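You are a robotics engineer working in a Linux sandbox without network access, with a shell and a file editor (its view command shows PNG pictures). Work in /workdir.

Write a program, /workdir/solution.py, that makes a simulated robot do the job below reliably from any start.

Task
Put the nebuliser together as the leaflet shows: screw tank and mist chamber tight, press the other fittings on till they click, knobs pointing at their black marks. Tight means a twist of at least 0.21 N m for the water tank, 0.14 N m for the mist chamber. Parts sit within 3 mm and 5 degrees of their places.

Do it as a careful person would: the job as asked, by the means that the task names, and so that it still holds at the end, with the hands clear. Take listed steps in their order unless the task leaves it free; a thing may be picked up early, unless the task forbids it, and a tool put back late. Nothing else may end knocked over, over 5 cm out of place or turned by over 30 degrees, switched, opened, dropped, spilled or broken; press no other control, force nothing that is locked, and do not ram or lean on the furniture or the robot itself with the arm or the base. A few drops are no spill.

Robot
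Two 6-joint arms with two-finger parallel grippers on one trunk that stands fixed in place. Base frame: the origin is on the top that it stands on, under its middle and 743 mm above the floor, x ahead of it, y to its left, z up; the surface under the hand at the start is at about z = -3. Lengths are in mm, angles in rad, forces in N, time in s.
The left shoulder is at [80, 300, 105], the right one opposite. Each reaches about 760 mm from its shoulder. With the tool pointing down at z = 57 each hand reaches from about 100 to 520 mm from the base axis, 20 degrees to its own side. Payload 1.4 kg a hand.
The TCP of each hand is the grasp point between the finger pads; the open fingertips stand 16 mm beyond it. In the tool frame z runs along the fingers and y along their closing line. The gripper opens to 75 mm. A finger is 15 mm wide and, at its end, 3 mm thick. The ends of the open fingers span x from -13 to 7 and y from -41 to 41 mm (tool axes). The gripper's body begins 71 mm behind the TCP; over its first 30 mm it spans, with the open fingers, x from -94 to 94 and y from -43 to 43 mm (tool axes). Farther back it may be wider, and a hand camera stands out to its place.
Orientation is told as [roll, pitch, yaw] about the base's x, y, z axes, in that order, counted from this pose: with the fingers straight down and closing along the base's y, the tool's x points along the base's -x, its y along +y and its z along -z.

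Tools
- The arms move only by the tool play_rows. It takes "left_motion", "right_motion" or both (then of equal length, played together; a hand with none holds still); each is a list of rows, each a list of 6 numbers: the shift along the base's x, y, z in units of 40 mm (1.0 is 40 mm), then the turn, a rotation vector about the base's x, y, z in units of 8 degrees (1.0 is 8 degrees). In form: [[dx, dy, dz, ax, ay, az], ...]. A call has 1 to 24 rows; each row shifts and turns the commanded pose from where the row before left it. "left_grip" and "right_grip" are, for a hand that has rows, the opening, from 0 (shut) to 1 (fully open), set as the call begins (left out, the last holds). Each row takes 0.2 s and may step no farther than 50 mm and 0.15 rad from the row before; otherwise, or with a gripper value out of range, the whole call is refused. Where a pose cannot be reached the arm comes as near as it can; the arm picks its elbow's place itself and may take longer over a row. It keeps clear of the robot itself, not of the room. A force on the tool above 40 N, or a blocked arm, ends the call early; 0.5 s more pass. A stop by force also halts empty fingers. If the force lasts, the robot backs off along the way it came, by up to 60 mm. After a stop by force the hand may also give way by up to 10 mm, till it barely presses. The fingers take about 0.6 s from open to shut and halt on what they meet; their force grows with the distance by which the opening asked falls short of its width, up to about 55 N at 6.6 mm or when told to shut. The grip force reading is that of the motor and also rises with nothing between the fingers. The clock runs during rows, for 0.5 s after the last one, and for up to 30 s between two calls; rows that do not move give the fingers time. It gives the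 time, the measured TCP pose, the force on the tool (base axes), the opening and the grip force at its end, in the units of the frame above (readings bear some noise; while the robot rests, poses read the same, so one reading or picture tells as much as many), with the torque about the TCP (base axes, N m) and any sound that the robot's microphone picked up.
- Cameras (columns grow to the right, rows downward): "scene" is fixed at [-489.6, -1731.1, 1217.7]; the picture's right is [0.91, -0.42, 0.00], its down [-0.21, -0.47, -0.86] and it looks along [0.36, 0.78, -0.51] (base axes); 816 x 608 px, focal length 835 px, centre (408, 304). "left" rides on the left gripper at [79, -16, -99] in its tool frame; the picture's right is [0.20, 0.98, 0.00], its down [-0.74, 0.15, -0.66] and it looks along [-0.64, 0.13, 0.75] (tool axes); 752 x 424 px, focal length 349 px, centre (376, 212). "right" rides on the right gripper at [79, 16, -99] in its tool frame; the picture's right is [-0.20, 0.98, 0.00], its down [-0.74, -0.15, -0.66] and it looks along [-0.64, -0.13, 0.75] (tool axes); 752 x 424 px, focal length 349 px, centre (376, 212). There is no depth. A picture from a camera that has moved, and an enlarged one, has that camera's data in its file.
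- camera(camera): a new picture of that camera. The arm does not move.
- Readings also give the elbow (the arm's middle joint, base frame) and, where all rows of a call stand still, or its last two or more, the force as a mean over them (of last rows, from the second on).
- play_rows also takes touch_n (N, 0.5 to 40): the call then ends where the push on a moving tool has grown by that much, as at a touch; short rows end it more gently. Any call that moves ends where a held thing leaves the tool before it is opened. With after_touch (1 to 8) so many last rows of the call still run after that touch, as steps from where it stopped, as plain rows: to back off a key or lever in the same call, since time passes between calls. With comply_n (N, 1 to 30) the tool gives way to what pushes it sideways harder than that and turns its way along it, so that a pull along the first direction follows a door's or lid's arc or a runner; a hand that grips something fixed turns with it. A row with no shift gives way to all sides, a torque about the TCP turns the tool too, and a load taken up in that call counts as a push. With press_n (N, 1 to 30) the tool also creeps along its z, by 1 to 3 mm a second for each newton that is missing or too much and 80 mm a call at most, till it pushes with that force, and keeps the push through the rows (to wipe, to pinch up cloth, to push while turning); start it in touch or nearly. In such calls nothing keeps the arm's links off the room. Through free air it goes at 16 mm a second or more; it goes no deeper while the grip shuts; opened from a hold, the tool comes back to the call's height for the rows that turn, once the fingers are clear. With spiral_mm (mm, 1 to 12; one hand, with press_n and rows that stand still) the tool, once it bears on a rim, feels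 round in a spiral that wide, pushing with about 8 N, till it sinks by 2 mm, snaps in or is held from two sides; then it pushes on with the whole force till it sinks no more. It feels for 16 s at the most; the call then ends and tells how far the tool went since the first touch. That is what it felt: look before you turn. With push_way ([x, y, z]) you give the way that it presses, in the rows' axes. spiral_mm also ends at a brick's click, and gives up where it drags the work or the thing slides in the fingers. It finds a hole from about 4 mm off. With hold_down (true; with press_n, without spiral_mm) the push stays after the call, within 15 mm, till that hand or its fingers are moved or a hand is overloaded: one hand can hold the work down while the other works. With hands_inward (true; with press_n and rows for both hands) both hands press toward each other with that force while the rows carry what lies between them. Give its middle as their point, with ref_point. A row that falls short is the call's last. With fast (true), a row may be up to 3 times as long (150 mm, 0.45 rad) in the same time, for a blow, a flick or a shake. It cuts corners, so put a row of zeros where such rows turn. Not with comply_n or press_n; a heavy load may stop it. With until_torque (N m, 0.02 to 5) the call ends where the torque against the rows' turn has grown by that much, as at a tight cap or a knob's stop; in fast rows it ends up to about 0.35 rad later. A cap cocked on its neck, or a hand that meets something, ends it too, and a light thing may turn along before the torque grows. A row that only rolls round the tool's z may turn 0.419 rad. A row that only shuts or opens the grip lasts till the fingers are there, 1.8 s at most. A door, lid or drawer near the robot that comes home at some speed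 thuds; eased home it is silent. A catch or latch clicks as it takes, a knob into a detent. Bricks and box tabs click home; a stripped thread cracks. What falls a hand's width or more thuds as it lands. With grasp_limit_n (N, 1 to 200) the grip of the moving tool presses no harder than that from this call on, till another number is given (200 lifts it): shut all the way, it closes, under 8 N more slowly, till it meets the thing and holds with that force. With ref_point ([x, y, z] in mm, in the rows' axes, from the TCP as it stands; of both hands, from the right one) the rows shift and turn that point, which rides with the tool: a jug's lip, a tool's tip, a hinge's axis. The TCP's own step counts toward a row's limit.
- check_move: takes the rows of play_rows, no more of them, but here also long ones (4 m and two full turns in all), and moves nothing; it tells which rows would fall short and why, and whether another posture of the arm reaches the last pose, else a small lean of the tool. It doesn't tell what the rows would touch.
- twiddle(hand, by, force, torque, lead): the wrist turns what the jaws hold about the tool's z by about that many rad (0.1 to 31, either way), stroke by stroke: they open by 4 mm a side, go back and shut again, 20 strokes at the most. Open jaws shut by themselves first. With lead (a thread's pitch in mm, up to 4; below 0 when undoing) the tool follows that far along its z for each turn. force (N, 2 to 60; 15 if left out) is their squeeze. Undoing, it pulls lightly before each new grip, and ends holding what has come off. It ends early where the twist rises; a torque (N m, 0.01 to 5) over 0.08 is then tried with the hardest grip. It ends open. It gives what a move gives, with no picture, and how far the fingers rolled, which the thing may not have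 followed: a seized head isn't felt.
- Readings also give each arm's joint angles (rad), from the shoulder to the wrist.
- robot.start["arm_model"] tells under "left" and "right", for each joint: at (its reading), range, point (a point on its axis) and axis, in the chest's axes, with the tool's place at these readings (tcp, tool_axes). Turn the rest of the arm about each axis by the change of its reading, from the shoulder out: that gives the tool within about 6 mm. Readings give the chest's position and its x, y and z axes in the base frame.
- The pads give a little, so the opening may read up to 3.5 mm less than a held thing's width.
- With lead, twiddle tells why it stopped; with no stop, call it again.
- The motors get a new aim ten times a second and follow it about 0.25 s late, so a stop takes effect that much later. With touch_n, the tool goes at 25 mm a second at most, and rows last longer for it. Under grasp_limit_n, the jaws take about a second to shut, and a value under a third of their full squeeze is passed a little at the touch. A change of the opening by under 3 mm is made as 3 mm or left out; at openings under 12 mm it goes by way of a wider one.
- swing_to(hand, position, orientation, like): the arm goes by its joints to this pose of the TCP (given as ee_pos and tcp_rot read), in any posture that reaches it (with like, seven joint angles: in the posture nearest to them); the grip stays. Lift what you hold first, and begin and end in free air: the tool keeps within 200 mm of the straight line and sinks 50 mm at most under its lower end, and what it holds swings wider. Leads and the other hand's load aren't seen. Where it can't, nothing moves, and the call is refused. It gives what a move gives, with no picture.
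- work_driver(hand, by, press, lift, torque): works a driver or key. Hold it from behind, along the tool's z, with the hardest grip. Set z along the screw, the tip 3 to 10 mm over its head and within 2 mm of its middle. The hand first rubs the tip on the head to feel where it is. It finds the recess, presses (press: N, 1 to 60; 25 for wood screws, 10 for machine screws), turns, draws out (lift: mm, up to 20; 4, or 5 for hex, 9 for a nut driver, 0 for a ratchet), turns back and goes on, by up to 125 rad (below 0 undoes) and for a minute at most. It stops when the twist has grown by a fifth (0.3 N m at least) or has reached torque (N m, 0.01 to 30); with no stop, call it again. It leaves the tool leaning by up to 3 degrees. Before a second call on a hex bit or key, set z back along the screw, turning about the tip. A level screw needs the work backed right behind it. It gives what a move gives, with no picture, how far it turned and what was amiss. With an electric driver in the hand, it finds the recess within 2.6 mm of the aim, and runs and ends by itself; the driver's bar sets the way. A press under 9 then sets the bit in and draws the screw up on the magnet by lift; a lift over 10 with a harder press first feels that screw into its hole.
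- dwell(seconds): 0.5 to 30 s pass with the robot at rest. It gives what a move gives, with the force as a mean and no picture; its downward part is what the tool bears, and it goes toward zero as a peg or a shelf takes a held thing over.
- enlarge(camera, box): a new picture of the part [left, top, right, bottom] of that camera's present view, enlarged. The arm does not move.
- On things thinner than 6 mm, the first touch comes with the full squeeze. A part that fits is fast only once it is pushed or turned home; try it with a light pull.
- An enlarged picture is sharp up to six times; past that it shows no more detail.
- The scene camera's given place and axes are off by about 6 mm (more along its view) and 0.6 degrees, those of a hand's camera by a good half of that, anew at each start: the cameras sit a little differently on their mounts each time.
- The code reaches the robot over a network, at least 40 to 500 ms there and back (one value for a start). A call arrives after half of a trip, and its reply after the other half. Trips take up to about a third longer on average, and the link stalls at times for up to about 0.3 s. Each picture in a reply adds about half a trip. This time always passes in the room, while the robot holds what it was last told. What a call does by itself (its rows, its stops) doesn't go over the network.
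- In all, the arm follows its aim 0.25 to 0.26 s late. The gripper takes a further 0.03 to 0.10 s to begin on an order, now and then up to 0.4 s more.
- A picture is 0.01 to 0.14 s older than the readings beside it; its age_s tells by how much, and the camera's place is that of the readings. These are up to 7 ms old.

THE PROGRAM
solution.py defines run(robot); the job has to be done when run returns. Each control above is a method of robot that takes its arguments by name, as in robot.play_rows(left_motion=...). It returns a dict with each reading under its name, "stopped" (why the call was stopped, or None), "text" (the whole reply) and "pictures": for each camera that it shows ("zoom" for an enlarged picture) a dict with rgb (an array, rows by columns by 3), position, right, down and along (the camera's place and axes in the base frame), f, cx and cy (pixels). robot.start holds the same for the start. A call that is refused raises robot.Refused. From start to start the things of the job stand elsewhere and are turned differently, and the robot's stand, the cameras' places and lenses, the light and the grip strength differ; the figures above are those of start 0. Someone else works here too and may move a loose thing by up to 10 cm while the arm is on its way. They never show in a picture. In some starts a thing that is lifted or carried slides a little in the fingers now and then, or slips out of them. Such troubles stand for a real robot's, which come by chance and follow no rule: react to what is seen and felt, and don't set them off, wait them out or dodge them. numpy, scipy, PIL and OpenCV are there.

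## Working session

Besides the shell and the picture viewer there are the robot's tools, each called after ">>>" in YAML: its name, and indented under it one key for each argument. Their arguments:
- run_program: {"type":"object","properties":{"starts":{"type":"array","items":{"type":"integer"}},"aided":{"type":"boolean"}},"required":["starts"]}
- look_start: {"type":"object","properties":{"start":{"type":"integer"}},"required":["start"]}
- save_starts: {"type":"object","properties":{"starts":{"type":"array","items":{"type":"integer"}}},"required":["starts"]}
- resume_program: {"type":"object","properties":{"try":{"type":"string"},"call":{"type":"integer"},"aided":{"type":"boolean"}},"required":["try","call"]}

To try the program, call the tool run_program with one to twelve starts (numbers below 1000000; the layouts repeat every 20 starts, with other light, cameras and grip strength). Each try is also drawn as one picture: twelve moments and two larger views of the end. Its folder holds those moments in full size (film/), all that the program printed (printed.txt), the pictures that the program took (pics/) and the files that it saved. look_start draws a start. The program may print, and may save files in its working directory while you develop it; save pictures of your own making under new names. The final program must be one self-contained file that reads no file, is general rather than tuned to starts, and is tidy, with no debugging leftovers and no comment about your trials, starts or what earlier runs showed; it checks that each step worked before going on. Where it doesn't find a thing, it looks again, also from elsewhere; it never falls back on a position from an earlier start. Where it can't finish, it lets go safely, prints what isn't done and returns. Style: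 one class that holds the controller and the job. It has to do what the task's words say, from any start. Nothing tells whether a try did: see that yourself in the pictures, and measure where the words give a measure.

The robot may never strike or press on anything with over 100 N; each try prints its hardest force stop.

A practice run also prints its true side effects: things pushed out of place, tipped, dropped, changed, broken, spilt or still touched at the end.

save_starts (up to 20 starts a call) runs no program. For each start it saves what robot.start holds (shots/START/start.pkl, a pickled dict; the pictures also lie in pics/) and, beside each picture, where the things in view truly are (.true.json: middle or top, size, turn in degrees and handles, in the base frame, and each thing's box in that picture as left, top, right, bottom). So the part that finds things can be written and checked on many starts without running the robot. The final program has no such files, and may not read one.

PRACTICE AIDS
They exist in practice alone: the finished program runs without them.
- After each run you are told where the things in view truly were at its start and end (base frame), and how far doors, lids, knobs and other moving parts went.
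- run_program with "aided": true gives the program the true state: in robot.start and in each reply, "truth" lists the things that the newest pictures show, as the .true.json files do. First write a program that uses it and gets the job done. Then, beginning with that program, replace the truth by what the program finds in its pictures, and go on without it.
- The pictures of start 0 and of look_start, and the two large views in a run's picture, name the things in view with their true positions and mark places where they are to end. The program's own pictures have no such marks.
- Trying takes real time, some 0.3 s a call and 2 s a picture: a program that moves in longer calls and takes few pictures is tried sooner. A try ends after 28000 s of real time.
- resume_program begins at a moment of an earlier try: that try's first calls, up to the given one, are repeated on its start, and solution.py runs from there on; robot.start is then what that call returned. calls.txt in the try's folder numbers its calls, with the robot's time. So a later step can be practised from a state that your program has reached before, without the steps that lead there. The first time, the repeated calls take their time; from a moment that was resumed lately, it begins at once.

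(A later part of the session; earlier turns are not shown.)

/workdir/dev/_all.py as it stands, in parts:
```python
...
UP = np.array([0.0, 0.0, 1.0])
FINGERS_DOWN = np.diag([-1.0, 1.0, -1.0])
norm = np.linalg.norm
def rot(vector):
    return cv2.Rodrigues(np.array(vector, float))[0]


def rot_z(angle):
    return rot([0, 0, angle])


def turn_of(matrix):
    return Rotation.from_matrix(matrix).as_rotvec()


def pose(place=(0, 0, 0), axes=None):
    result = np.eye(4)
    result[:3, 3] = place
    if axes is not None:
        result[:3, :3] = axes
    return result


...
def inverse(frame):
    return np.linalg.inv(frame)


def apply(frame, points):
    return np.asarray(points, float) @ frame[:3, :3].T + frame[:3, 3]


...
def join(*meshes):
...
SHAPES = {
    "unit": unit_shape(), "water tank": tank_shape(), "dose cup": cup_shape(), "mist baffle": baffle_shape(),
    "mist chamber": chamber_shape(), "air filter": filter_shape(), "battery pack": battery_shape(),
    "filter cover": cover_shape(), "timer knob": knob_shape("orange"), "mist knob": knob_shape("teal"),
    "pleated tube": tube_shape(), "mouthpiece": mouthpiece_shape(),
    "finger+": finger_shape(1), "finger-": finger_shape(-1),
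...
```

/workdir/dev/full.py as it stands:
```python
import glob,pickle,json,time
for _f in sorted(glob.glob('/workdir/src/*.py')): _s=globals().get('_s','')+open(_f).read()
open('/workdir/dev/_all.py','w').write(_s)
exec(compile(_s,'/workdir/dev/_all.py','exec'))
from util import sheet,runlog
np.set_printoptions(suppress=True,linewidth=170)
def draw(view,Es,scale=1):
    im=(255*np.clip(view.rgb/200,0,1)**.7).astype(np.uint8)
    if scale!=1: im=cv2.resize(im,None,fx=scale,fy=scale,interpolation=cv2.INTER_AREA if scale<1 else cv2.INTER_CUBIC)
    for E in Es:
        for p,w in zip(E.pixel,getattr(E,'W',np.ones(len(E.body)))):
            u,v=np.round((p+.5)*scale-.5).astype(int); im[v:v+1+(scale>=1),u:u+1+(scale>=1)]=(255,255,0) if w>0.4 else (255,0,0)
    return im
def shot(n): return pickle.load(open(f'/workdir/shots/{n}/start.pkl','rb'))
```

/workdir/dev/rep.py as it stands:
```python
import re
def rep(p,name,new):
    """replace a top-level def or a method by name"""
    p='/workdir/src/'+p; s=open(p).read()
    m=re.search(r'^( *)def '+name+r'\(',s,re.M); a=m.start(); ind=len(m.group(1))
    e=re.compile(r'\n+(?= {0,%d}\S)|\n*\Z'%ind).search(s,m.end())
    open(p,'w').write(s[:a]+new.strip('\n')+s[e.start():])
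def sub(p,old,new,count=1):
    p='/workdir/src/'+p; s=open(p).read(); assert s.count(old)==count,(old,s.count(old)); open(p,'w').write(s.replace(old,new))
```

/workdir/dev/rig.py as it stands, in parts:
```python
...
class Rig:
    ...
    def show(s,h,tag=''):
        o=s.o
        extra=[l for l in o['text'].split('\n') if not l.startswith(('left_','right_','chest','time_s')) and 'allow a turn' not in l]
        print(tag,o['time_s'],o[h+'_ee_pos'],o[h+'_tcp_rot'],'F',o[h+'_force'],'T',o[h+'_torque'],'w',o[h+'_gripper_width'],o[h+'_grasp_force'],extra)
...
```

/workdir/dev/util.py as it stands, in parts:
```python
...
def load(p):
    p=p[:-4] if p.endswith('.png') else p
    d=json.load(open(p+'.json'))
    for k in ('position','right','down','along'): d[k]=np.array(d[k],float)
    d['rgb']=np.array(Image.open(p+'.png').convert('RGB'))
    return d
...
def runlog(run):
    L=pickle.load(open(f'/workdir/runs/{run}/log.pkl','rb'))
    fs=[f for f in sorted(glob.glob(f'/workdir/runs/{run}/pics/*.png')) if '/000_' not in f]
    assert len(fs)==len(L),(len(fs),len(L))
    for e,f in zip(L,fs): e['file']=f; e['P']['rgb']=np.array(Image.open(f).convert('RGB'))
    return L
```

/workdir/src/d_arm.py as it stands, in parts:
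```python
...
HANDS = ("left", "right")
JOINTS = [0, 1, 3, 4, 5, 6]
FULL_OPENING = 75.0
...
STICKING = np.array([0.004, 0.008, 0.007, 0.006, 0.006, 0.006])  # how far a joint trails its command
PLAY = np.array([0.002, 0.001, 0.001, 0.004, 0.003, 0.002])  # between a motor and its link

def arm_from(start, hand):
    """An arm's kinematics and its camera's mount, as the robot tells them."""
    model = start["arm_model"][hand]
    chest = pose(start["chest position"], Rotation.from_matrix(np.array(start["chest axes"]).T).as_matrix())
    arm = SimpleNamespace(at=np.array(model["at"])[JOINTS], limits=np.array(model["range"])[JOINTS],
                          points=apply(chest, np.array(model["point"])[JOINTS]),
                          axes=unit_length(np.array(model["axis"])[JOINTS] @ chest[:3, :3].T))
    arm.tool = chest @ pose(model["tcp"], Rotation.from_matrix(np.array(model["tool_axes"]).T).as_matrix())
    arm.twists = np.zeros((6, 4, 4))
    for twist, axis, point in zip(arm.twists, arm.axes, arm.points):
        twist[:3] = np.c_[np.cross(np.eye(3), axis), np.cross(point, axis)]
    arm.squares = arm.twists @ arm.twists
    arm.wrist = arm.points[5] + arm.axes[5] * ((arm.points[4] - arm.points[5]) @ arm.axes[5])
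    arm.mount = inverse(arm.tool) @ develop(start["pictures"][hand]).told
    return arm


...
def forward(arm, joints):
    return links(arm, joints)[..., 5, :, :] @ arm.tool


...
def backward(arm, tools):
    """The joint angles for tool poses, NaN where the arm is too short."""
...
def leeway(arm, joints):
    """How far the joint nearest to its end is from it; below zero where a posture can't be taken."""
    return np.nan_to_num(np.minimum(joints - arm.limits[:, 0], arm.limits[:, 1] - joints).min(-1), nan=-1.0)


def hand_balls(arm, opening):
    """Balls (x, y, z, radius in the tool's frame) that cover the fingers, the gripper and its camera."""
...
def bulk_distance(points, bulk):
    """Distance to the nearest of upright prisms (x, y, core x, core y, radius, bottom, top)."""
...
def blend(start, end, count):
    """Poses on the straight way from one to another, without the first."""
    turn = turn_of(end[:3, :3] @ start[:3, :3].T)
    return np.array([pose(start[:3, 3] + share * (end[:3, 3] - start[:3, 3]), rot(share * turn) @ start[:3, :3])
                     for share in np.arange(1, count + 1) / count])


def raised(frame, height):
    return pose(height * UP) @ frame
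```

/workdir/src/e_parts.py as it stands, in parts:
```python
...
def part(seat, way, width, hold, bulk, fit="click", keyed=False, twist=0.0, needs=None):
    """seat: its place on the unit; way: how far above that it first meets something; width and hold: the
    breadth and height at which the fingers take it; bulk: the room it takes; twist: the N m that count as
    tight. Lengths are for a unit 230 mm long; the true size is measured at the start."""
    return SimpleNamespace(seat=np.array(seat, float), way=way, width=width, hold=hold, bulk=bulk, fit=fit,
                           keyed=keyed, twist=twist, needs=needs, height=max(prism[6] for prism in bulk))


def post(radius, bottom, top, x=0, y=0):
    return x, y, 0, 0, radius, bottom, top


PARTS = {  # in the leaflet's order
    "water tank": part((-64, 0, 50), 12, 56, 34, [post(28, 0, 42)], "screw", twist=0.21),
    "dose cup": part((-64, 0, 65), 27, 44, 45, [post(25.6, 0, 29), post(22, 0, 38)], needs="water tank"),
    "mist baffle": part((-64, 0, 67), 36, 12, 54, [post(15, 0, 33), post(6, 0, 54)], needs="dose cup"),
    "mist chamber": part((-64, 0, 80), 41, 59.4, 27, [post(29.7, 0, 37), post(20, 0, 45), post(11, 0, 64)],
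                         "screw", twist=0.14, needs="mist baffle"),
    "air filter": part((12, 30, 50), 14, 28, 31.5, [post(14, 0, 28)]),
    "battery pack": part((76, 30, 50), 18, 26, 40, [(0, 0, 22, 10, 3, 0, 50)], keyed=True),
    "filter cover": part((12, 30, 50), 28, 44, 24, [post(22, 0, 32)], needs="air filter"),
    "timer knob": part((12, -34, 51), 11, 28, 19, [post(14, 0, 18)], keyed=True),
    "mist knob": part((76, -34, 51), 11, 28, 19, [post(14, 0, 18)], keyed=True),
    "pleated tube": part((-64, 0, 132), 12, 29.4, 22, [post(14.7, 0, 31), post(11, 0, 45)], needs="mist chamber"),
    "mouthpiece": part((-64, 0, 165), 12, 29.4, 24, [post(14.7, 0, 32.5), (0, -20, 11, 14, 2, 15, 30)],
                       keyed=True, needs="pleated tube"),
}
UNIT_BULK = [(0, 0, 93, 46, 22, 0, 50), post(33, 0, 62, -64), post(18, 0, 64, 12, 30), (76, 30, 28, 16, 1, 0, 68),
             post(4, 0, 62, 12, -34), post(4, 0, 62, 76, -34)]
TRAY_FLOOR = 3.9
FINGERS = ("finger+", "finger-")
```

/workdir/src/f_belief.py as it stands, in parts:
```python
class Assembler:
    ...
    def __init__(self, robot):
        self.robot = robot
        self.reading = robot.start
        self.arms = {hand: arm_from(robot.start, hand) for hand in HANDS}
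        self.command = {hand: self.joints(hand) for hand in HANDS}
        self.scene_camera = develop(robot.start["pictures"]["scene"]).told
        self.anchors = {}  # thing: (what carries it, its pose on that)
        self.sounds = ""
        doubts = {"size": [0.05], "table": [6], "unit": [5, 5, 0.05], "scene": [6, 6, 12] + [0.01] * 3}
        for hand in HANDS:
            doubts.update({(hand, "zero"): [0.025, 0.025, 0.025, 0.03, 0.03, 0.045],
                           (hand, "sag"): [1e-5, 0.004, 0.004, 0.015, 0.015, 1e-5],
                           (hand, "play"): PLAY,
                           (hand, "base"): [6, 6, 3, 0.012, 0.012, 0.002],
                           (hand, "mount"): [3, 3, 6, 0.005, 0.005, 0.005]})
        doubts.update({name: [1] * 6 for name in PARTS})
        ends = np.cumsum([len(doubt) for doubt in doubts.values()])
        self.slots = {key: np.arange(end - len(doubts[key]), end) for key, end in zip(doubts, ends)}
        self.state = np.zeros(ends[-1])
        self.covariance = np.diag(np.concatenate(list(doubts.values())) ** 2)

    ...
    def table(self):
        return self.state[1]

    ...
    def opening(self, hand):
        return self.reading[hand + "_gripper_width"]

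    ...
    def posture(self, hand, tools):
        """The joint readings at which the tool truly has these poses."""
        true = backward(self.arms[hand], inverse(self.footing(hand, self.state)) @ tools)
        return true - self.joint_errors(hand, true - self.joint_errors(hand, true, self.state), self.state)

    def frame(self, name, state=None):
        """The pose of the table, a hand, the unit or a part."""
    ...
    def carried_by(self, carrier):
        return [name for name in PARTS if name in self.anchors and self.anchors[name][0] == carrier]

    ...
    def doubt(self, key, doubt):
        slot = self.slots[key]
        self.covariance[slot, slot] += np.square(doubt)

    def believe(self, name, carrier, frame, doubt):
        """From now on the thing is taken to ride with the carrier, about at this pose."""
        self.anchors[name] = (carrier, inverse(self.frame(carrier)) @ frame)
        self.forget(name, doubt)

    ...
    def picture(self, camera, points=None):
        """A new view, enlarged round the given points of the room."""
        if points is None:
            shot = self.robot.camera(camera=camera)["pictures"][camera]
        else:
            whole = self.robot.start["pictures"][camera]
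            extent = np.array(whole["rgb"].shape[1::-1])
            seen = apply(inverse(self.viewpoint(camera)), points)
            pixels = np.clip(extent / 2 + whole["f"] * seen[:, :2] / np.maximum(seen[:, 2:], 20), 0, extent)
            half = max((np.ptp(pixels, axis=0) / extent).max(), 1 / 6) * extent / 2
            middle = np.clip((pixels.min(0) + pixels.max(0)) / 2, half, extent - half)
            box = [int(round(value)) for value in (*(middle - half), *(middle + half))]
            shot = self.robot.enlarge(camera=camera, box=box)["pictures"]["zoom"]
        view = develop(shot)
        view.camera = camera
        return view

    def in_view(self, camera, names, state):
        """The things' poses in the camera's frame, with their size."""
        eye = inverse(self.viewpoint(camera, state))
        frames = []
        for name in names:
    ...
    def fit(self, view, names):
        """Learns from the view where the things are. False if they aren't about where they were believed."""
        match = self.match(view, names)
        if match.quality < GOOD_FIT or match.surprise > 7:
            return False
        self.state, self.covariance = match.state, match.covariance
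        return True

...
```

```bash
cd /workdir/dev && cat t_kin2.py | cut -c1-220; python - <<'E'
from full import *
L=pickle.load(open('/workdir/runs/006_start2/log.pkl','rb'))
for a,b in zip(L,L[1:]):
    if a['cam']==b['cam']!='scene' and a['o']['time_s']==b['o']['time_s']: print(a['P']['position']-b['P']['position'],a['P']['along']-b['P']['along'])
E
```

```text
exec(open('t_kin.py').read().split("    for r in (0,1):")[0].replace("for run in ('006_start2','006_start9'):","def load(run):")+"    return D,e\n")
def Jq(k,q):
    p,R,P,A=k.fk(q,True); return p,R,np.vstack([np.cross(A,p-P).T,A.T]),P
def skew(v): return np.cross(np.eye(3),v)
for run in ('006_start2','006_start9'):
    D,e=load(run); t=e['truth']['nebuliser unit']; U=pose([*t['centre'][:2],t['foot_top_z'][0]],rot_z(np.radians(t['yaw'])))
    for r in (0,1):
        d=[x for x in D if x[0]==r]; o=np.zeros(16)
        for it in range(3):
            Y=[];F={}
            for _,k,q,sg,g,C,M,_,_ in d:
                p,R,J,P=Jq(k,q+o[:6]); To=pose(o[12:15])@U@pose([0,0,0],rot_z(o[15]))@C@inverse(M)@inverse(nudge(o[6:12]))
                Y.append(np.r_[To[:3,3]-p,turn_of(To[:3,:3]@R.T)]); Z3=np.zeros((3,3)); I=np.eye(3)
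                about=lambda c:np.vstack([np.cross(I,p-c).T,I])
                f=dict(off=np.c_[J*.03,np.block([[R*4,Z3],[np.zeros((3,3)),R*.006]]),-np.r_[I,Z3]*.4,-about(U[:3,3])[:,2:]*.005],
                  flex=J*g*.01,dir=J*sg*.003,gs=J*np.tanh(g/.1)*.01,gain=J*(q-k.at)*.03,quad=J*(q-k.at)**2*.03,cub=J*(q-k.at)**3*.03,
                  base=np.c_[np.r_[I,Z3]*3,about(P[0])*.01],scale=np.r_[(U@C)[:3,3]-U[:3,3],0,0,0][:,None]*.003,
                  links=np.hstack([about(c)*.005 for c in P[1:4]]+[np.r_[P[i+1]-P[i],0,0,0][:,None]*.005 for i in (1,2,3)]))
                for n,v in f.items(): F.setdefault(n,[]).append(v)
            Y=np.array(Y); W=1/np.array([.3]*3+[.0015]*3)
            def fit(names):
                A=np.concatenate([np.array(F[n]) for n in names],2); A2=(A*W[:,None]).reshape(-1,A.shape[2]); y=(Y*W).ravel()
                pr=np.zeros(A.shape[2]); pr[:16]=o/np.r_[[.03]*6,4,4,4,[.006]*3,.4,.4,.4,.005]
                x=np.linalg.solve(A2.T@A2+np.eye(A.shape[2]),A2.T@y-pr); rs=Y-A@x
                return x,rs,((rs*W)**2).sum()+((x+pr)**2).sum()
            if it<2: o+=fit(['off'])[0]*np.r_[[.03]*6,4,4,4,[.006]*3,.4,.4,.4,.005]
        use=['off']; line=[round(fit(use)[2])]
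        for _ in range(5):
            b=min((n for n in F if n not in use),key=lambda n:fit(use+[n])[2]); use.append(b); line+=[b,round(fit(use)[2])]
        x,rs,_=fit(use); print(run,r,line,rs.std(0)[:3].round(2),np.degrees(rs.std(0)[3:]).round(2)); print('   ',x[16:].round(1).tolist())
[0. 0. 0.] [-0.0001 -0.0001 -0.0001]
[0. 0. 0.] [ 0.      0.     -0.0001]
```

```bash
cd /workdir/dev && head -20 t_kin.py | cut -c1-250
```

```text
from util import runlog,pickle
from core import *
from t_unit import setup
from rig import Kin,CAM,readR
from scipy.optimize import least_squares
np.set_printoptions(suppress=True,linewidth=150)
st=pickle.load(open('../shots/0/start.pkl','rb'))
def grav(k,q):
    p,R,P,A=k.fk(q,True); c=[(P[1]+P[2])/2,(P[2]+P[3])/2,(P[3]+P[4])/2,(P[4]+P[5])/2,p+R@[-44,0,-85]]; m=[1.2,.9,.45,.4,.8]
    return np.array([sum(A[j]@np.cross(c[i]-P[j],[0,0,-9.81*m[i]]) for i in range(5) if i+1>=j)/1000 for j in range(6)])
for run in ('006_start2','006_start9'):
    L=runlog(run); X=pickle.load(open(f'fit_{run}_unit.pkl','rb')); D=[]
    for i,x in X.items():
        e=L[i]; h=e['cam']
        if h=='scene' or e['tag']=='full': continue
        v,m,fn,s=setup(e,'unit'); C=inverse(fn(x)[0]@np.diag([1/s]*3+[1])); k=Kin(st,h)
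        q=np.array(e['o'][h+'_joint angles'])[[0,1,3,4,5,6]]; qp=np.array(L[i-1]['o'][h+'_joint angles'])[[0,1,3,4,5,6]]
        M=pose(CAM[h][0],Rotation.from_matrix(CAM[h][1].T).as_matrix())
        T=pose(*k.fk(q)); 
        D.append((h=='right',k,q,np.sign(q-qp),grav(k,q),C,M,inverse(T)@v.told,inverse(pose(e['o'][h+'_ee_pos'],readR(e['o'][h+'_tcp_rot'])))@v.told))
```

```bash
cd /workdir/dev && for mode in joints ee told; do echo == $mode; sed "s|^        T=pose(\*k.fk(q)); |        TT=v.told@inverse(M); q={'joints':q,'ee':k.ik(np.array(e['o'][h+'_ee_pos']),readR(e['o'][h+'_tcp_rot'])),'told':k.ik(TT[:3,3],TT[:3,:3])}['$mode']; T=pose(*k.fk(q))|" t_kin.py > /tmp/t_kin_m.py; sed "s|'t_kin.py'|'/tmp/t_kin_m.py'|" t_kin2.py > /tmp/t_kin2_m.py; PYTHONPATH=. python /tmp/t_kin2_m.py | if [ $mode = told ]; then cat; else grep 006; fi; done
```

```text
== joints
== ee
== toldTraceback (most recent call last):
  File "/tmp/t_kin2_m.py", line 1, in <module>
    exec(open('/tmp/t_kin_m.py').read().split("    for r in (0,1):")[0].replace("for run in ('006_start2','006_start9'):","def load(run):")+"    return D,e\n")
    ~~~~^^^^^^^^^^^^^^^^^^^^^^^^^^^^^^^^^^^^^^^^^^^^^^^^^^^^^^^^^^^^^^^^^^^^^^^^^^^^^^^^^^^^^^^^^^^^^^^^^^^^^^^^^^^^^^^^^^^^^^^^^^^^^^^^^^^^^^^^^^^^^^^^^^^^^^^
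  File "<string>", line 1, in <module>
  File "/workdir/dev/util.py", line 1, in <module>
    import json, glob, numpy as np, cv2
ModuleNotFoundError: No module named 'cv2'
Traceback (most recent call last):
  File "/tmp/t_kin2_m.py", line 1, in <module>
    exec(open('/tmp/t_kin_m.py').read().split("    for r in (0,1):")[0].replace("for run in ('006_start2','006_start9'):","def load(run):")+"    return D,e\n")
    ~~~~^^^^^^^^^^^^^^^^^^^^^^^^^^^^^^^^^^^^^^^^^^^^^^^^^^^^^^^^^^^^^^^^^^^^^^^^^^^^^^^^^^^^^^^^^^^^^^^^^^^^^^^^^^^^^^^^^^^^^^^^^^^^^^^^^^^^^^^^^^^^^^^^^^^^^^^
  File "<string>", line 1, in <module>
  File "/workdir/dev/util.py", line 1, in <module>
    import json, glob, numpy as np, cv2
ModuleNotFoundError: No module named 'cv2'
Traceback (most recent call last):
  File "/tmp/t_kin2_m.py", line 1, in <module>
    exec(open('/tmp/t_kin_m.py').read().split("    for r in (0,1):")[0].replace("for run in ('006_start2','006_start9'):","def load(run):")+"    return D,e\n")
    ~~~~^^^^^^^^^^^^^^^^^^^^^^^^^^^^^^^^^^^^^^^^^^^^^^^^^^^^^^^^^^^^^^^^^^^^^^^^^^^^^^^^^^^^^^^^^^^^^^^^^^^^^^^^^^^^^^^^^^^^^^^^^^^^^^^^^^^^^^^^^^^^^^^^^^^^^^^
  File "<string>", line 1, in <module>
  File "/workdir/dev/util.py", line 1, in <module>
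    import json, glob, numpy as np, cv2
ModuleNotFoundError: No module named 'cv2'
```

```bash
cd /workdir/dev && for mode in joints ee told; do echo == $mode; sed "s|^        T=pose(\*k.fk(q)); |        TT=v.told@inverse(M); q={'joints':q,'ee':k.ik(np.array(e['o'][h+'_ee_pos']),readR(e['o'][h+'_tcp_rot'])),'told':k.ik(TT[:3,3],TT[:3,:3])}['$mode']; T=pose(*k.fk(q))|" t_kin.py > /tmp/t_kin_m.py; sed "s|'t_kin.py'|'/tmp/t_kin_m.py'|" t_kin2.py > t_tmp.py; python t_tmp.py | if [ $mode = told ]; then cat; else grep 006; fi; done
```

```text
== joints
006_start2 0 [973, 'base', 426, 'dir', 284, 'gs', 201, 'cub', 183, 'gain', 171] [0.24 0.33 0.31] [0.08 0.11 0.08]
006_start2 1 [641, 'links', 367, 'dir', 210, 'flex', 159, 'quad', 148, 'gain', 133] [0.36 0.28 0.16] [0.09 0.06 0.06]
006_start9 0 [852, 'base', 392, 'dir', 210, 'gs', 159, 'links', 147, 'flex', 143] [0.26 0.35 0.19] [0.09 0.07 0.09]
006_start9 1 [1239, 'base', 349, 'dir', 254, 'gs', 211, 'gain', 191, 'links', 178] [0.41 0.33 0.23] [0.06 0.08 0.1 ]
== ee
006_start2 0 [913, 'base', 350, 'dir', 228, 'gs', 174, 'cub', 156, 'gain', 147] [0.29 0.19 0.26] [0.06 0.11 0.09]
006_start2 1 [699, 'links', 406, 'dir', 229, 'flex', 170, 'base', 159, 'quad', 148] [0.39 0.31 0.18] [0.09 0.07 0.05]
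006_start9 0 [815, 'base', 361, 'dir', 199, 'flex', 150, 'gs', 133, 'links', 128] [0.22 0.32 0.22] [0.09 0.07 0.07]
006_start9 1 [1142, 'base', 292, 'dir', 194, 'gs', 159, 'gain', 147, 'links', 140] [0.43 0.27 0.12] [0.05 0.06 0.08]
== told
006_start2 0 [875, 'base', 337, 'dir', 212, 'gs', 133, 'cub', 122, 'links', 116] [0.23 0.21 0.25] [0.06 0.09 0.06]
    [-3.0, -0.1, 0.1, 0.3, -1.3, -0.0, -0.7, 0.0, 0.0, -0.0, -0.6, -0.3, 0.0, 0.1, 0.0, 0.4, -0.0, -0.0, -0.0, 0.1, 0.1, -0.7, -0.9, -0.0, 0.3, -0.5, 0.0, -0.9, 0.2, -0.4, 0.7, 0.2, -0.2, -0.6, 0.1, 0.4]
006_start2 1 [664, 'links', 351, 'dir', 164, 'flex', 117, 'base', 104, 'gs', 91] [0.24 0.23 0.14] [0.08 0.06 0.05]
    [0.1, -0.4, 0.0, -0.3, 0.0, 0.1, -0.2, -0.1, -0.3, -0.0, 0.4, 0.1, -0.9, -0.1, -0.1, -0.3, -0.3, -0.1, 0.0, 0.1, 0.2, 0.7, -0.0, -0.0, 0.1, -1.1, 0.1, 0.2, -1.2, 0.1, 0.0, -0.0, -0.0, 0.4, 0.2, -0.0]
006_start9 0 [794, 'base', 357, 'dir', 160, 'gs', 111, 'flex', 88, 'links', 81] [0.19 0.22 0.17] [0.08 0.06 0.04]
    [1.4, -0.1, -0.7, 0.3, -1.1, 0.2, -0.9, -0.3, 0.0, -0.1, -0.5, -0.2, 0.0, -0.0, 0.1, 1.2, 0.2, -0.0, 0.0, 0.1, -0.1, 0.8, 0.2, -0.0, 0.2, -0.7, 0.2, -0.2, -0.5, -0.7, -0.2, -0.0, 0.3, -0.2, 0.5, -0.2]
006_start9 1 [1116, 'base', 269, 'dir', 161, 'gain', 138, 'gs', 125, 'links', 117] [0.35 0.28 0.14] [0.05 0.06 0.07]
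    [-2.8, -1.3, -0.5, 0.3, -1.7, 0.2, -0.6, 0.0, 0.0, -0.1, -0.4, -0.2, -0.1, 0.1, -0.1, -0.3, -0.2, -0.0, 0.0, 0.1, -0.1, 0.6, 0.0, 0.0, 0.1, -0.6, 0.0, -0.6, 0.2, 0.2, -0.0, 0.4, -0.7, 0.1, 0.1, -0.4]
```

```bash
cd /workdir/dev
python - <<'E'
from rep import *
sub('d_arm.py','PLAY = np.array([0.002, 0.001, 0.001, 0.004, 0.003, 0.002])  # between a motor and its link',
'''BACKLASH = np.array([0.002, 0, 0, 0, 0.0015, 0.0006])  # how far a link trails its motor
PLAY = np.array([0.001, 0.001, 0.001, 0.004, 0.002, 0.002])  # what stays unknown of that''')
sub('f_belief.py','''        self.command = {hand: self.joints(hand) for hand in HANDS}
''','''        self.motors = {hand: self.read_motors(hand) for hand in HANDS}
        self.command = dict(self.motors)
        self.slack = {hand: np.zeros(6) for hand in HANDS}
        self.sticking = {hand: STICKING.copy() for hand in HANDS}
''')
rep('f_belief.py','joints','''
    def read_motors(self, hand):
        axes = Rotation.from_euler("xyz", self.reading[hand + "_tcp_rot"]).as_matrix() @ FINGERS_DOWN
        coarse = np.array(self.reading[hand + "_joint angles"])[JOINTS]
        fine = backward(self.arms[hand], pose(self.reading[hand + "_ee_pos"], axes))
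        return fine if (abs(fine - coarse) < 0.02).all() else coarse

    def joints(self, hand):
        return self.motors[hand] + self.slack[hand]
''')
sub('f_belief.py','''        view.camera = camera
        return view
''','''        view.camera = camera
        if camera in HANDS:
            motors = backward(self.arms[camera], view.told @ inverse(self.arms[camera].mount))
            if (abs(motors - self.motors[camera]) < 0.1).all():
                self.motors[camera] = motors
        return view
''')
s=open('/workdir/src/e_parts.py').read()
a=s.index('PARTS = {'); b=s.index('UNIT_BULK')
s=s[:a]+'''PARTS = {  # in the leaflet's order
    "water tank": part((-64, 0, 50), 12, 56, 15, [post(28, 0, 42)], "screw", twist=0.21),
    "dose cup": part((-64, 0, 66), 26, 44.5, 29.5, [post(25.7, 0, 28), post(22.3, 0, 38)], needs="water tank"),
    "mist baffle": part((-64, 0, 69), 35, 12, 39, [post(15, 0, 33), post(6, 0, 54)], needs="dose cup"),
    "mist chamber": part((-64, 0, 82), 41, 59.5, 7, [post(29.8, 0, 37), post(20, 0, 45), post(11, 0, 64)],
                         "screw", twist=0.14, needs="mist baffle"),
    "air filter": part((12, 30, 50), 14, 28, 15.5, [post(14, 0, 28)]),
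    "battery pack": part((76, 30, 50), 18, 26, 26, [(0, 0, 22, 10, 3, 0, 50)], keyed=True),
    "filter cover": part((12, 30, 50), 28, 44, 10, [post(22, 0, 32)], needs="air filter"),
    "timer knob": part((12, -34, 51), 11, 28, 3, [post(14, 0, 18)], keyed=True),
    "mist knob": part((76, -34, 51), 11, 28, 3, [post(14, 0, 18)], keyed=True),
    "pleated tube": part((-64, 0, 132), 14, 29.4, 13, [post(14.7, 0, 31), post(11, 0, 45)], needs="mist chamber"),
    "mouthpiece": part((-64, 0, 164), 13, 29.4, 6, [post(14.7, 0, 32.5), (0, -20, 11, 14, 2, 15, 32)],
                       keyed=True, needs="pleated tube"),
}
'''+s[b:]
open('/workdir/src/e_parts.py','w').write(s)
E
cat > ../src/g_motion.py <<'E'

    # ------------------------------------------------------------ moving

    def play(self, hand, commands, opening=None, **options):
        """Commands the postures, one a row. False if the robot stopped on the way."""
        arm = self.arms[hand]
        if opening is not None:
            options[hand + "_grip"] = float(np.clip(opening / FULL_OPENING, 0, 1))
        for first in range(0, len(commands), 24):
            some = commands[first:first + 24]
            tools = forward(arm, np.vstack([self.command[hand], some]))
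            turns = turn_of(tools[1:, :3, :3] @ tools[:-1, :3, :3].transpose(0, 2, 1))
            rows = np.c_[np.diff(tools[:, :3, 3], axis=0) / 40, np.degrees(turns) / 8]
            self.reading = self.robot.play_rows(**{hand + "_motion": rows.tolist()}, **options)
            self.sounds += "".join(line for line in self.reading["text"].splitlines() if "sound" in line)
            self.command[hand], self.motors[hand] = some[-1], self.read_motors(hand)
            if self.reading["stopped"]:
                self.command[hand] = self.motors[hand]
                return False
        return True

    def drive(self, hand, path, pace=30, opening=None, load=None, **options):
        """Leads the arm through the postures, commanding ahead of them by what its friction holds back."""
        arm, before = self.arms[hand], self.motors[hand]
        path = paced(arm, np.vstack([self.joints(hand), path]), pace)
        wake = path.copy()
        for row in range(1, len(path)):
            wake[row] = np.clip(wake[row - 1], path[row] - 0.006, path[row] + 0.006)
        heading = np.clip((path - wake) / 0.0008, -1, 1)
        commands = path + heading * (self.sticking[hand] + BACKLASH) - (1 - abs(heading)) * self.slack[hand]
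        commands = np.clip(commands[1:], *arm.limits.T)
        done = self.play(hand, np.vstack([commands, commands[-1]]), opening, **options)
        after, sticking = self.motors[hand], self.sticking[hand]
        far = np.ptp(path, axis=0) > 0.015
        self.lag = (self.command[hand] - after, heading[-1], after - before)
        self.slack[hand] = np.clip(np.where(far, wake[-1] - path[-1], path[0] - after), -BACKLASH, BACKLASH)
        if done:
            moved = (far | (abs(after - before) > 0.002)) & (abs(heading[-1]) == 1)
            self.command[hand] = after + np.where(moved, heading[-1] * sticking,
                                                  np.clip(self.command[hand] - after, -sticking, sticking))
        self.shake(hand, np.ptp(path, axis=0).max())
        return done

    def shake(self, hand, angle):
        """What was known of the joints' play fades as they move."""
        slot, kept = self.slots[hand, "play"], 0.9 * np.exp(-angle / 0.4)
        self.state[slot] *= kept
        self.covariance[slot] *= kept
        self.covariance[:, slot] *= kept
        self.doubt((hand, "play"), PLAY * np.sqrt(1 - kept ** 2))

    def slide(self, hand, tool, pace=12, **options):
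        """Moves the tool straight to a pose."""
        path = self.posture(hand, blend(self.tool(hand), tool, 8))
        if np.isnan(path).any():
            raise Setback("a place is out of reach")
        return self.drive(hand, path, pace, **options)

    def settle(self, hand, tool, within=0.5):
        for _ in range(4):
            if separation(self.tool(hand), tool) < within:
                break
            self.slide(hand, tool)

    def grip(self, hand, opening, force=200):
        self.play(hand, np.tile(self.command[hand], (3, 1)), opening, grasp_limit_n=force)

    def distances(self, points, without=()):
        """How far points are from the things that stand on the table."""
        nearest = np.full(points.shape[:-1], 60.0)
        for name, (carrier, _) in self.anchors.items():
            if name not in without and carrier not in HANDS:
                local = apply(inverse(self.frame(name)), points) / self.size
                near = norm(local, axis=-1) < (200 if name == "unit" else 110)
                bulk = UNIT_BULK if name == "unit" else PARTS[name].bulk
                nearest[near] = np.minimum(nearest[near], self.size * bulk_distance(local[near], bulk))
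        return nearest

    def balls(self, hand, opening):
        """Balls that cover the hand and what it holds, in the tool's frame."""
        balls = [hand_balls(self.arms[hand], opening)]
        for name in self.carried_by(hand):
            points = apply(inverse(self.tool(hand)) @ self.frame(name), SHAPES[name].points[::7] * self.size)
            balls.append(np.c_[points, np.ones(len(points))])
        return np.vstack(balls)

    def travel(self, hand, tool, opening=None):
        """Takes the hand to a pose by a way that leads over everything."""
        arm, other = self.arms[hand], other_hand(hand)
        start, goal = self.tool(hand), self.posture(hand, tool)
        balls = self.balls(hand, max(self.opening(hand), opening or 0))
        if norm(blend(start, tool, 6)[:, :2, 3] - self.tool(other)[:2, 3], axis=1).min() < 260:
            self.park(other)
        best = (-np.inf, None)
        for lift, draw in product((0, 25, 50, 80, 120, 170), (0, 0.25)):
            level = max(start[2, 3], tool[2, 3]) + lift - 25
            overs = [raised(end, max(level - end[2, 3], 0) * bool(lift)) for end in (start, tool)]
            stops = [self.joints(hand)]
            for end in (*blend(start, overs[0], 2), *blend(tool, overs[1], 2)[::-1]):
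                stops.append(self.posture(hand, end))
            for index, over in zip((2, 3), overs):
                stops[index] = self.posture(hand, pose(draw * (arm.points[0] - over[:3, 3]) * [1, 1, 0]) @ over)
            stops = np.clip([stop for stop in stops + [goal] if not np.isnan(stop).any()], *(arm.limits.T + [[0.03], [-0.03]]))
            path = paced(arm, stops, 25)
            tools = self.tool(hand, path)
            points = placed(tools, balls[:, :3])
            room = np.minimum(self.distances(points), points[..., 2] - self.table - LOOSE_HEIGHT) - balls[:, 3]
            room = room.min(1)
            gone, left = (norm(tools[:, :2, 3] - end[:2, 3], axis=1) for end in (start, tool))
            lack = (room - np.minimum(18, np.minimum(room[0] + gone / 2, room[-1] + left / 2) - 3)).min()
            if lack > best[0]:
                best = (lack, stops[1:])
            if lack >= 0:
                break
        if not self.drive(hand, best[1], opening=opening):
            raise Setback("the arm was stopped: " + str(self.reading["stopped"]))

    def park(self, hand):
        base = self.arms[hand].points[0]
        outward = np.sign(base[1]) * 0.45
        tool = pose([*base[:2], self.table + 200], rot_z(outward)) @ pose([210, 0, 0], tool_axes(0, 0.35))
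        if separation(self.tool(hand), tool) > 25:
            self.travel(hand, tool)

    def outlook(self, hand, target, distance, yaw=0.0, tilt=0.3):
        """A pose within reach from which the hand's camera sees the target clear of the fingers."""
        arm = self.arms[hand]
        bearing = np.arctan2(*(target - arm.points[0])[1::-1])
        choices = np.array(list(product(distance * np.linspace(0.8, 1.8, 11), np.arange(0, 1.0, 0.1), (yaw, yaw / 2, 0))))
        tools = np.array([pose(target, tool_axes(bearing + turn, lean)) @ pose(-apply(arm.mount, far * GAZE))
                          for far, lean, turn in choices])
        balls = self.balls(hand, FULL_OPENING)
        points = placed(tools, balls[:, :3])
        room = (np.minimum(self.distances(points), points[..., 2] - self.table - LOOSE_HEIGHT) - balls[:, 3]).min(1)
        cost = norm((choices - [distance, tilt, yaw]) / [distance, 1, 2], axis=1)
        cost += 10 * (room < 20) + 100 * (leeway(arm, self.posture(hand, tools)) < 0.06)
        cost += 5 * (norm(tools[:, :2, 3] - arm.points[0][:2], axis=1) < 170)
        return tools[cost.argmin()]
E
python - <<'E'
from rep import *
sub('d_arm.py','''def raised(frame, height):
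    return pose(height * UP) @ frame
''','''def raised(frame, height):
    return pose(height * UP) @ frame


def placed(frames, points):
    """The points at each of many poses."""
    return points @ np.swapaxes(frames[..., :3, :3], -1, -2) + frames[..., None, :3, 3]


def separation(one, other):
    """How far two poses are apart, a turn counted at a lever of 40 mm."""
    return np.hypot(norm(one[:3, 3] - other[:3, 3]), 40 * norm(turn_of(one[:3, :3] @ other[:3, :3].T)))


def tool_axes(yaw, tilt):
    """Fingers that close level and lean by `tilt` from straight down toward `yaw`."""
    return rot_z(yaw) @ rot([0, -tilt, 0]) @ FINGERS_DOWN


def paced(arm, stops, pace):
    """Postures along the stops, the tool going about `pace` mm from each to the next and less at the ends."""
    fine = np.linspace(0, len(stops) - 1, 8 * len(stops) - 7)
    path = np.array([np.interp(fine, np.arange(len(stops)), column) for column in np.transpose(stops)]).T
    tools = forward(arm, path)
    turns = norm(np.diff(tools[:, :3, :3], axis=0), axis=(1, 2)) / np.sqrt(2)
    rows = np.r_[0, np.cumsum(np.maximum(norm(np.diff(tools[:, :3, 3], axis=0), axis=1) / pace, turns / 0.1) + 1e-9)]
    count = int(np.ceil(rows[-1] + min(rows[-1], 2)))
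    speed = np.minimum(np.minimum(np.arange(count), np.arange(count)[::-1]) + 1, 3)
    marks = np.r_[0, np.cumsum(speed)] * rows[-1] / speed.sum()
    return np.array([np.interp(marks, rows, column) for column in path.T]).T


def other_hand(hand):
    return HANDS[hand == "left"]
''')
sub('e_parts.py','''FINGERS = ("finger+", "finger-")
''','''LOOSE_HEIGHT = 72  # nothing that lies about is taller
FINGERS = ("finger+", "finger-")
GAZE = np.array([0, -0.2, 0.98])  # the direction in which a hand's camera sees past the fingers


class Setback(Exception):
    """A step didn't work."""
''')
E
cat > harness.py <<'E'
import sys,os,copy,traceback
from full import *
class Spy:
    def __init__(s,robot): s.r=robot; s.start=robot.start; s.Refused=robot.Refused; s.n=0; s.truth={}; s.fresh=[]; s.upd(robot.start); s.said=set(); s.last=None
    def upd(s,o):
        if o.get('truth'): s.fresh=[t['name'] for t in o['truth']]
        for t in o.get('truth') or []: s.truth[t['name'].replace('nebuliser unit','unit')]=t
    def __getattr__(s,k):
        f=getattr(s.r,k)
        def g(**kw):
            s.n+=1; o=f(**kw); s.upd(o); s.last=o
            if k not in('camera','enlarge'):
                ex=[l for l in o['text'].split('\n') if l.strip() and not l.startswith(('left_','right_','chest','time_s')) and 'allow a turn' not in l]
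                if ex or o['stopped']: print(f'   #{s.n}',o['stopped'],ex)
            return o
        return g
def truepose(t,s=1):
    R=rot_z(np.radians(t['yaw'])); c=np.array([*t['centre'][:2],t['centre'][2]-t['size'][2]/2])
    if t['name']=='mouthpiece': c=c+R@[0,10.6*t['size'][1]/50.6,0]
    return pose(c,R)
def rr(x,n=1): return np.round(np.asarray(x,float),n).tolist()
class Dev(Assembler):
    verbose=True
    def __init__(s,robot,resume=None):
        spy=Spy(robot); s.logf=open('log.pkl','wb')
        if resume:
            d=pickle.load(open(resume,'rb')); spy.start=d.pop('_start'); spy.n=d.pop('_n'); spy.truth={**d.pop('_truth'),**spy.truth}
            super().__init__(spy); s.__dict__.update(d)
        else: super().__init__(spy)
    def snap(s): return {k:v for k,v in s.__dict__.items() if k not in('robot','logf')}|{'reading':{k:v for k,v in s.reading.items() if k!='pictures'}}
    def log(s,kind,**kw): pickle.dump(dict(kind=kind,n=s.robot.n,**kw),s.logf); s.logf.flush()
    def mark(s,tag):
        pickle.dump(s.snap()|dict(_start=s.robot.start,_n=s.robot.n,_truth=s.robot.truth),open(f'mark_{s.robot.n}.pkl','wb')); print(f'== {tag} @{s.robot.n} t={s.reading["time_s"]}')
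    def picture(s,camera,points=None):
        v=super().picture(camera,points); v.n=s.robot.n; v.meta={k:x for k,x in list(s.robot.last['pictures'].values())[0].items() if k!='rgb'}
        s.log('pic',meta=v.meta,camera=camera,snap=s.snap(),truth=s.robot.truth)
        return v
    def match(s,view,names):
        m=super().match(view,names)
        s.log('match',pic=getattr(view,'n',0),meta=getattr(view,'meta',None),camera=view.camera,names=names,snap=s.snap(),q=m.quality,sur=m.surprise,truth=s.robot.truth)
        if s.verbose: print(f'   fit #{getattr(view,"n",0)}',view.camera,[n if isinstance(n,str) else 'f' for n in names][:3],'q %.2f s %.1f'%(m.quality,m.surprise))
        return m
    def play(s,hand,commands,*a,**k):
        c0=s.command[hand]; m0=s.motors[hand]; r=super().play(hand,commands,*a,**k)
        s.log('play',hand=hand,c0=c0,m0=m0,commands=commands,m1=s.motors[hand],reading={k:v for k,v in s.reading.items() if k.startswith((hand,'time','stopped'))})
        return r
    def seed(s,noise=1.0):
        rng=np.random.default_rng(0)
        for name,t in s.robot.truth.items():
            if name in s.anchors or (name!='unit' and name not in PARTS): continue
            T=truepose(t)@pose([*rng.normal(size=2)*4*noise,0],rot_z(rng.normal()*0.04*noise)); T[2,3]=s.table+(name!='unit')*TRAY_FLOOR
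            s.believe(name,'table',T,[6,6,.06] if name=='unit' else [6,6,.7,.004,.004,.1 if PARTS[name].keyed else 1e-3])
    def err(s,name,to='unit'):
        t=s.robot.truth
        if name not in t or to not in t: return None
        a=inverse(s.frame(to))@s.frame(name); b=inverse(truepose(t[to]))@truepose(t[name]); h=[0,0,t[name]['size'][2]/2]
        return rr(s.frame(to)[:3,:3]@(apply(a,h)-apply(b,h)))+[rr(np.degrees(np.arccos(min(1,a[2,2])))),t[name].get('tilt')]+([rr(np.degrees(turn_of(a[:3,:3]@b[:3,:3].T)[2]))] if PARTS[name].keyed else [])
    def where(s,name):
        t=s.robot.truth; k=t['unit']['size'][0]/230; b=inverse(truepose(t['unit']))@truepose(t[name])
        return 'off seat',rr(b[:3,3]/k-PARTS[name].seat),'yaw',rr(np.degrees(turn_of(b[:3,:3])[2])),'tilt',t[name].get('tilt'),'unit',t['unit']['centre'][:2],t['unit']['yaw']
def readlog(run):
    out=[]
    with open(f'/workdir/runs/{run}/log.pkl','rb') as f:
        try:
            while 1: out.append(pickle.load(f))
        except EOFError: return out
E
cat > ../solution.py <<'E'
import sys; sys.path.insert(0,'/workdir/dev')
from harness import *
def run(robot):
    A=Dev(robot); A.seed()
    for h in HANDS:
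        v=A.picture(h); A.fit(v,[(h,f) for f in FINGERS])
    for h in HANDS[::-1]:
        for d,yaw,tilt in ((260,0,.35),(230,.7,.2),(230,-.7,.5)):
            A.travel(h,A.outlook(h,apply(A.frame('unit'),[0,0,50]),d,yaw,tilt))
            v=A.picture(h); A.fit(v,['unit']); A.seed()
            t=A.robot.truth['unit']; print(h,rr(A.tool(h)[:3,3]),'size',rr([A.size,np.sqrt(A.covariance[0,0]),t['size'][0]/230],4),'table',rr([A.table,t['foot_top_z'][0]]),rr(1000*A.lag[0]),rr(A.lag[1]))
        if h=='right': A.park(h)
    A.mark('calibrated')
    rng=np.random.default_rng(1); T0=A.tool(h)
    for i in range(6):
        T=pose(rng.normal(size=3)*[8,1.5][i%2])@A.tool(h)
        for k in range(3):
            A.slide(h,T); print(i,k,rr(A.tool(h)[:3,3]-T[:3,3]),rr(1000*(A.joints(h)-A.posture(h,T))),rr(A.lag[1]))
E
```

```text
(no output)
```

>>> run_program:
  starts: [2]
  aided: true

```text
start 2: the program ran to its end; ended at 48 s after 33 calls; force stops 0; side effects: none; picture: runs/009_start2/film.png
truly, at the start (base frame, mm): nebuliser unit middle [258.0, 79.0, 33.0], turned 49.0 degrees; dose cup middle [318.0, 302.0, 21.0], turned -103.0 degrees; mist baffle middle [395.0, 350.0, 29.0], turned -103.0 degrees; air filter middle [216.0, -178.0, 15.0], turned -103.0 degrees; water tank middle [471.0, 394.0, 23.0], turned -103.0 degrees; mist chamber middle [347.0, 427.0, 35.0], turned -103.0 degrees; pleated tube middle [444.0, 273.0, 25.0], turned -103.0 degrees; mouthpiece middle [345.0, -142.0, 18.0], turned -103.0 degrees; filter cover middle [241.0, -113.0, 17.0], turned -103.0 degrees; battery pack middle [327.0, -259.0, 27.0], turned -83.0 degrees; timer knob middle [189.0, -243.0, 10.0], turned -78.0 degrees; mist knob middle [257.0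, -256.0, 10.0], turned -138.0 degrees; chamber tray middle [394.0, 345.0, 5.0], turned -103.0 degrees; controls tray middle [274.0, -191.0, 3.0], turned -103.0 degrees; nebuliser leaflet middle [576.0, 44.0, 129.0], turned -102.0 degrees
truly, at the end (base frame, mm): nebuliser unit middle [258.0, 79.0, 33.0], turned 49.0 degrees; dose cup middle [318.0, 302.0, 21.0], turned -103.0 degrees; air filter middle [216.0, -178.0, 15.0], turned -103.0 degrees; water tank middle [471.0, 394.0, 23.0], turned -103.0 degrees; mist chamber middle [347.0, 427.0, 35.0], turned -103.0 degrees; pleated tube middle [444.0, 273.0, 25.0], turned -103.0 degrees; mouthpiece middle [345.0, -142.0, 18.0], turned -103.0 degrees; filter cover middle [241.0, -113.0, 17.0], turned -103.0 degrees; battery pack middle [327.0, -259.0, 27.0], turned -83.0 degrees; timer knob middle [189.0, -243.0, 10.0], turned -78.0 degrees; mist knob middle [257.0, -256.0, 10.0], turned -138.0 degrees; chamber tray middle [394.0, 345.0, 5.0], turned -103.0 degrees; controls tray middle [274.0, -191.0, 3.0], turned -103.0 degrees; nebuliser leaflet middle [576.0, 44.0, 129.0], turned -102.0 degrees
153.7] size [1.0822, 0.0078, 1.0739] table [-1.9, -4.0] [-4.0, 10.9, -1.6, 11.9, -4.7, -7.7] [-1.0, 1.0, -1.0, 1.0, -1.0, -1.0]
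   fit #8 right ['unit'] q 0.75 s 2.0
right [183.8, 55.7, 113.9] size [1.0765, 0.0043, 1.0739] table [-3.6, -4.0] [7.9, -8.6, -3.1, -0.7, 22.9, 14.3] [1.0, -1.0, 1.0, -1.0, 1.0, 1.0]
   fit #11 left ['unit'] q 0.79 s 1.6
left [197.4, 129.5, 159.5] size [1.0767, 0.0043, 1.0739] table [-3.5, -4.0] [6.4, -8.5, 8.1, -7.4, 12.3, 9.2] [1.0, -1.0, 1.0, -1.0, 1.0, 1.0]
   fit #13 left ['unit'] q 0.74 s 1.9
left [211.4, 81.4, 137.3] size [1.0779, 0.0039, 1.0739] table [-4.3, -4.0] [3.8, 3.7, -8.0, 5.7, 7.6, 10.7] [1.0, 1.0, -1.0, 1.0, 1.0, 1.0]
   fit #15 left ['unit'] q 0.77 s 0.8
left [254.1, 156.5, 122.2] size [1.0788, 0.0033, 1.0739] table [-4.3, -4.0] [-1.3, -9.0, 14.1, -9.6, -6.7, -17.0] [-1.0, -1.0, 1.0, -1.0, -1.0, -1.0]
== calibrated @15 t=28.5
0 0 [0.2, 0.8, -2.4] [-3.3, -0.2, 9.6, -7.1, -1.2, -7.1] [-1.0, 1.0, -1.0, 1.0, -1.0, -1.0]
0 1 [0.3, -0.3, 0.4] [0.2, 0.0, -1.1, -0.3, -1.2, -1.9] [1.0, 0.3, -1.0, 1.0, 1.0, 1.0]
0 2 [0.3, -0.4, 0.2] [0.2, -0.4, 0.1, -1.8, -1.2, -0.2] [-0.2, -0.0, 1.0, 0.4, 1.0, 1.0]
1 0 [1.0, -0.9, 1.3] [1.9, -0.2, -4.2, -1.9, 0.5, 1.5] [-1.0, -1.0, 1.0, 1.0, -0.6, -1.0]
1 1 [0.4, 0.3, 0.2] [-1.3, 1.3, -2.0, 1.6, 0.5, -2.6] [-1.0, 0.2, 1.0, 1.0, -0.6, -1.0]
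1 2 [-0.1, 0.1, -0.1] [0.1, -1.5, 1.5, -1.0, 0.5, 0.9] [1.0, -1.0, 1.0, -1.0, -0.6, 1.0]
2 0 [-0.2, 0.2, -0.8] [1.0, 1.3, 1.7, -1.1, 2.8, 4.0] [-1.0, -1.0, 1.0, 1.0, -1.0, -1.0]
2 1 [-0.8, 0.3, -0.1] [-2.9, 0.5, 0.1, 4.4, -4.8, -3.0] [-1.0, -1.0, -1.0, 1.0, -1.0, -1.0]
2 2 [-0.8, -0.2, -0.5] [2.0, 0.8, 0.8, 1.8, -0.0, -0.5] [1.0, -0.6, -0.1, -1.0, 1.0, 1.0]
3 0 [0.0, 0.9, -1.0] [-2.9, 3.4, 0.5, 2.9, 0.3, -6.0] [-1.0, 1.0, -1.0, 1.0, -0.3, -1.0]
3 1 [-0.6, -1.3, 1.4] [5.1, -5.7, -0.2, -2.9, 0.3, 10.7] [1.0, -1.0, -0.6, -1.0, -0.3, 1.0]
3 2 [1.8, 1.1, -0.9] [-6.9, 5.4, -0.7, -2.0, 0.3, -3.5] [-1.0, 1.0, 0.3, 1.0, -0.3, -1.0]
4 0 [0.1, -0.8, 2.0] [1.7, 1.6, -8.9, 7.0, -2.1, -3.0] [1.0, -1.0, 1.0, -1.0, 1.0, 1.0]
4 1 [-0.6, -0.2, -0.5] [1.4, 1.1, 0.9, 0.6, -0.6, 1.0] [-1.0, -1.0, 1.0, -1.0, 1.0, 1.0]
4 2 [0.4, 0.0, 1.1] [-1.1, -8.2, 2.9, -4.4, -0.6, -2.1] [-1.0, -1.0, -1.0, -0.7, 0.8, -1.0]
5 0 [0.8, -0.4, -0.3] [0.1, 2.9, -0.9, -3.0, 0.5, 2.2] [-1.0, 1.0, -0.7, -1.0, -0.6, -1.0]
5 1 [0.3, -0.0, -0.7] [0.1, 1.1, 1.8, -2.9, 0.5, -0.2] [-0.1, -1.0, 1.0, 1.0, -0.6, -1.0]
5 2 [0.1, 0.1, 0.2] [0.1, -2.0, 1.0, -1.2, 0.5, -0.2] [-0.1, -1.0, -1.0, 1.0, -0.6, 0.2]
```

```bash
cd /workdir && cat > solution.py <<'E'
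import sys; sys.path.insert(0,'/workdir/dev')
from harness import *
def run(robot):
    A=Dev(robot,'/workdir/runs/009_start2/mark_15.pkl'); h='left'
    c0=A.command[h].copy(); A.picture(h); m0=A.motors[h].copy()
    for d in [-20,-16,-12,-8,-4,0,4,8,12,'w',8,4,0,-4,-8,-12,'w',0,-12,8,-12,30,'w',-30,'w',-28,-32,-34]:
        if d=='w': A.robot.dwell(seconds=3)
        else: A.play(h,np.array([c0+d/1000]*2))
        A.picture(h); print(d,rr(1000*(A.motors[h]-m0)))
E
```

```text
(no output)
```

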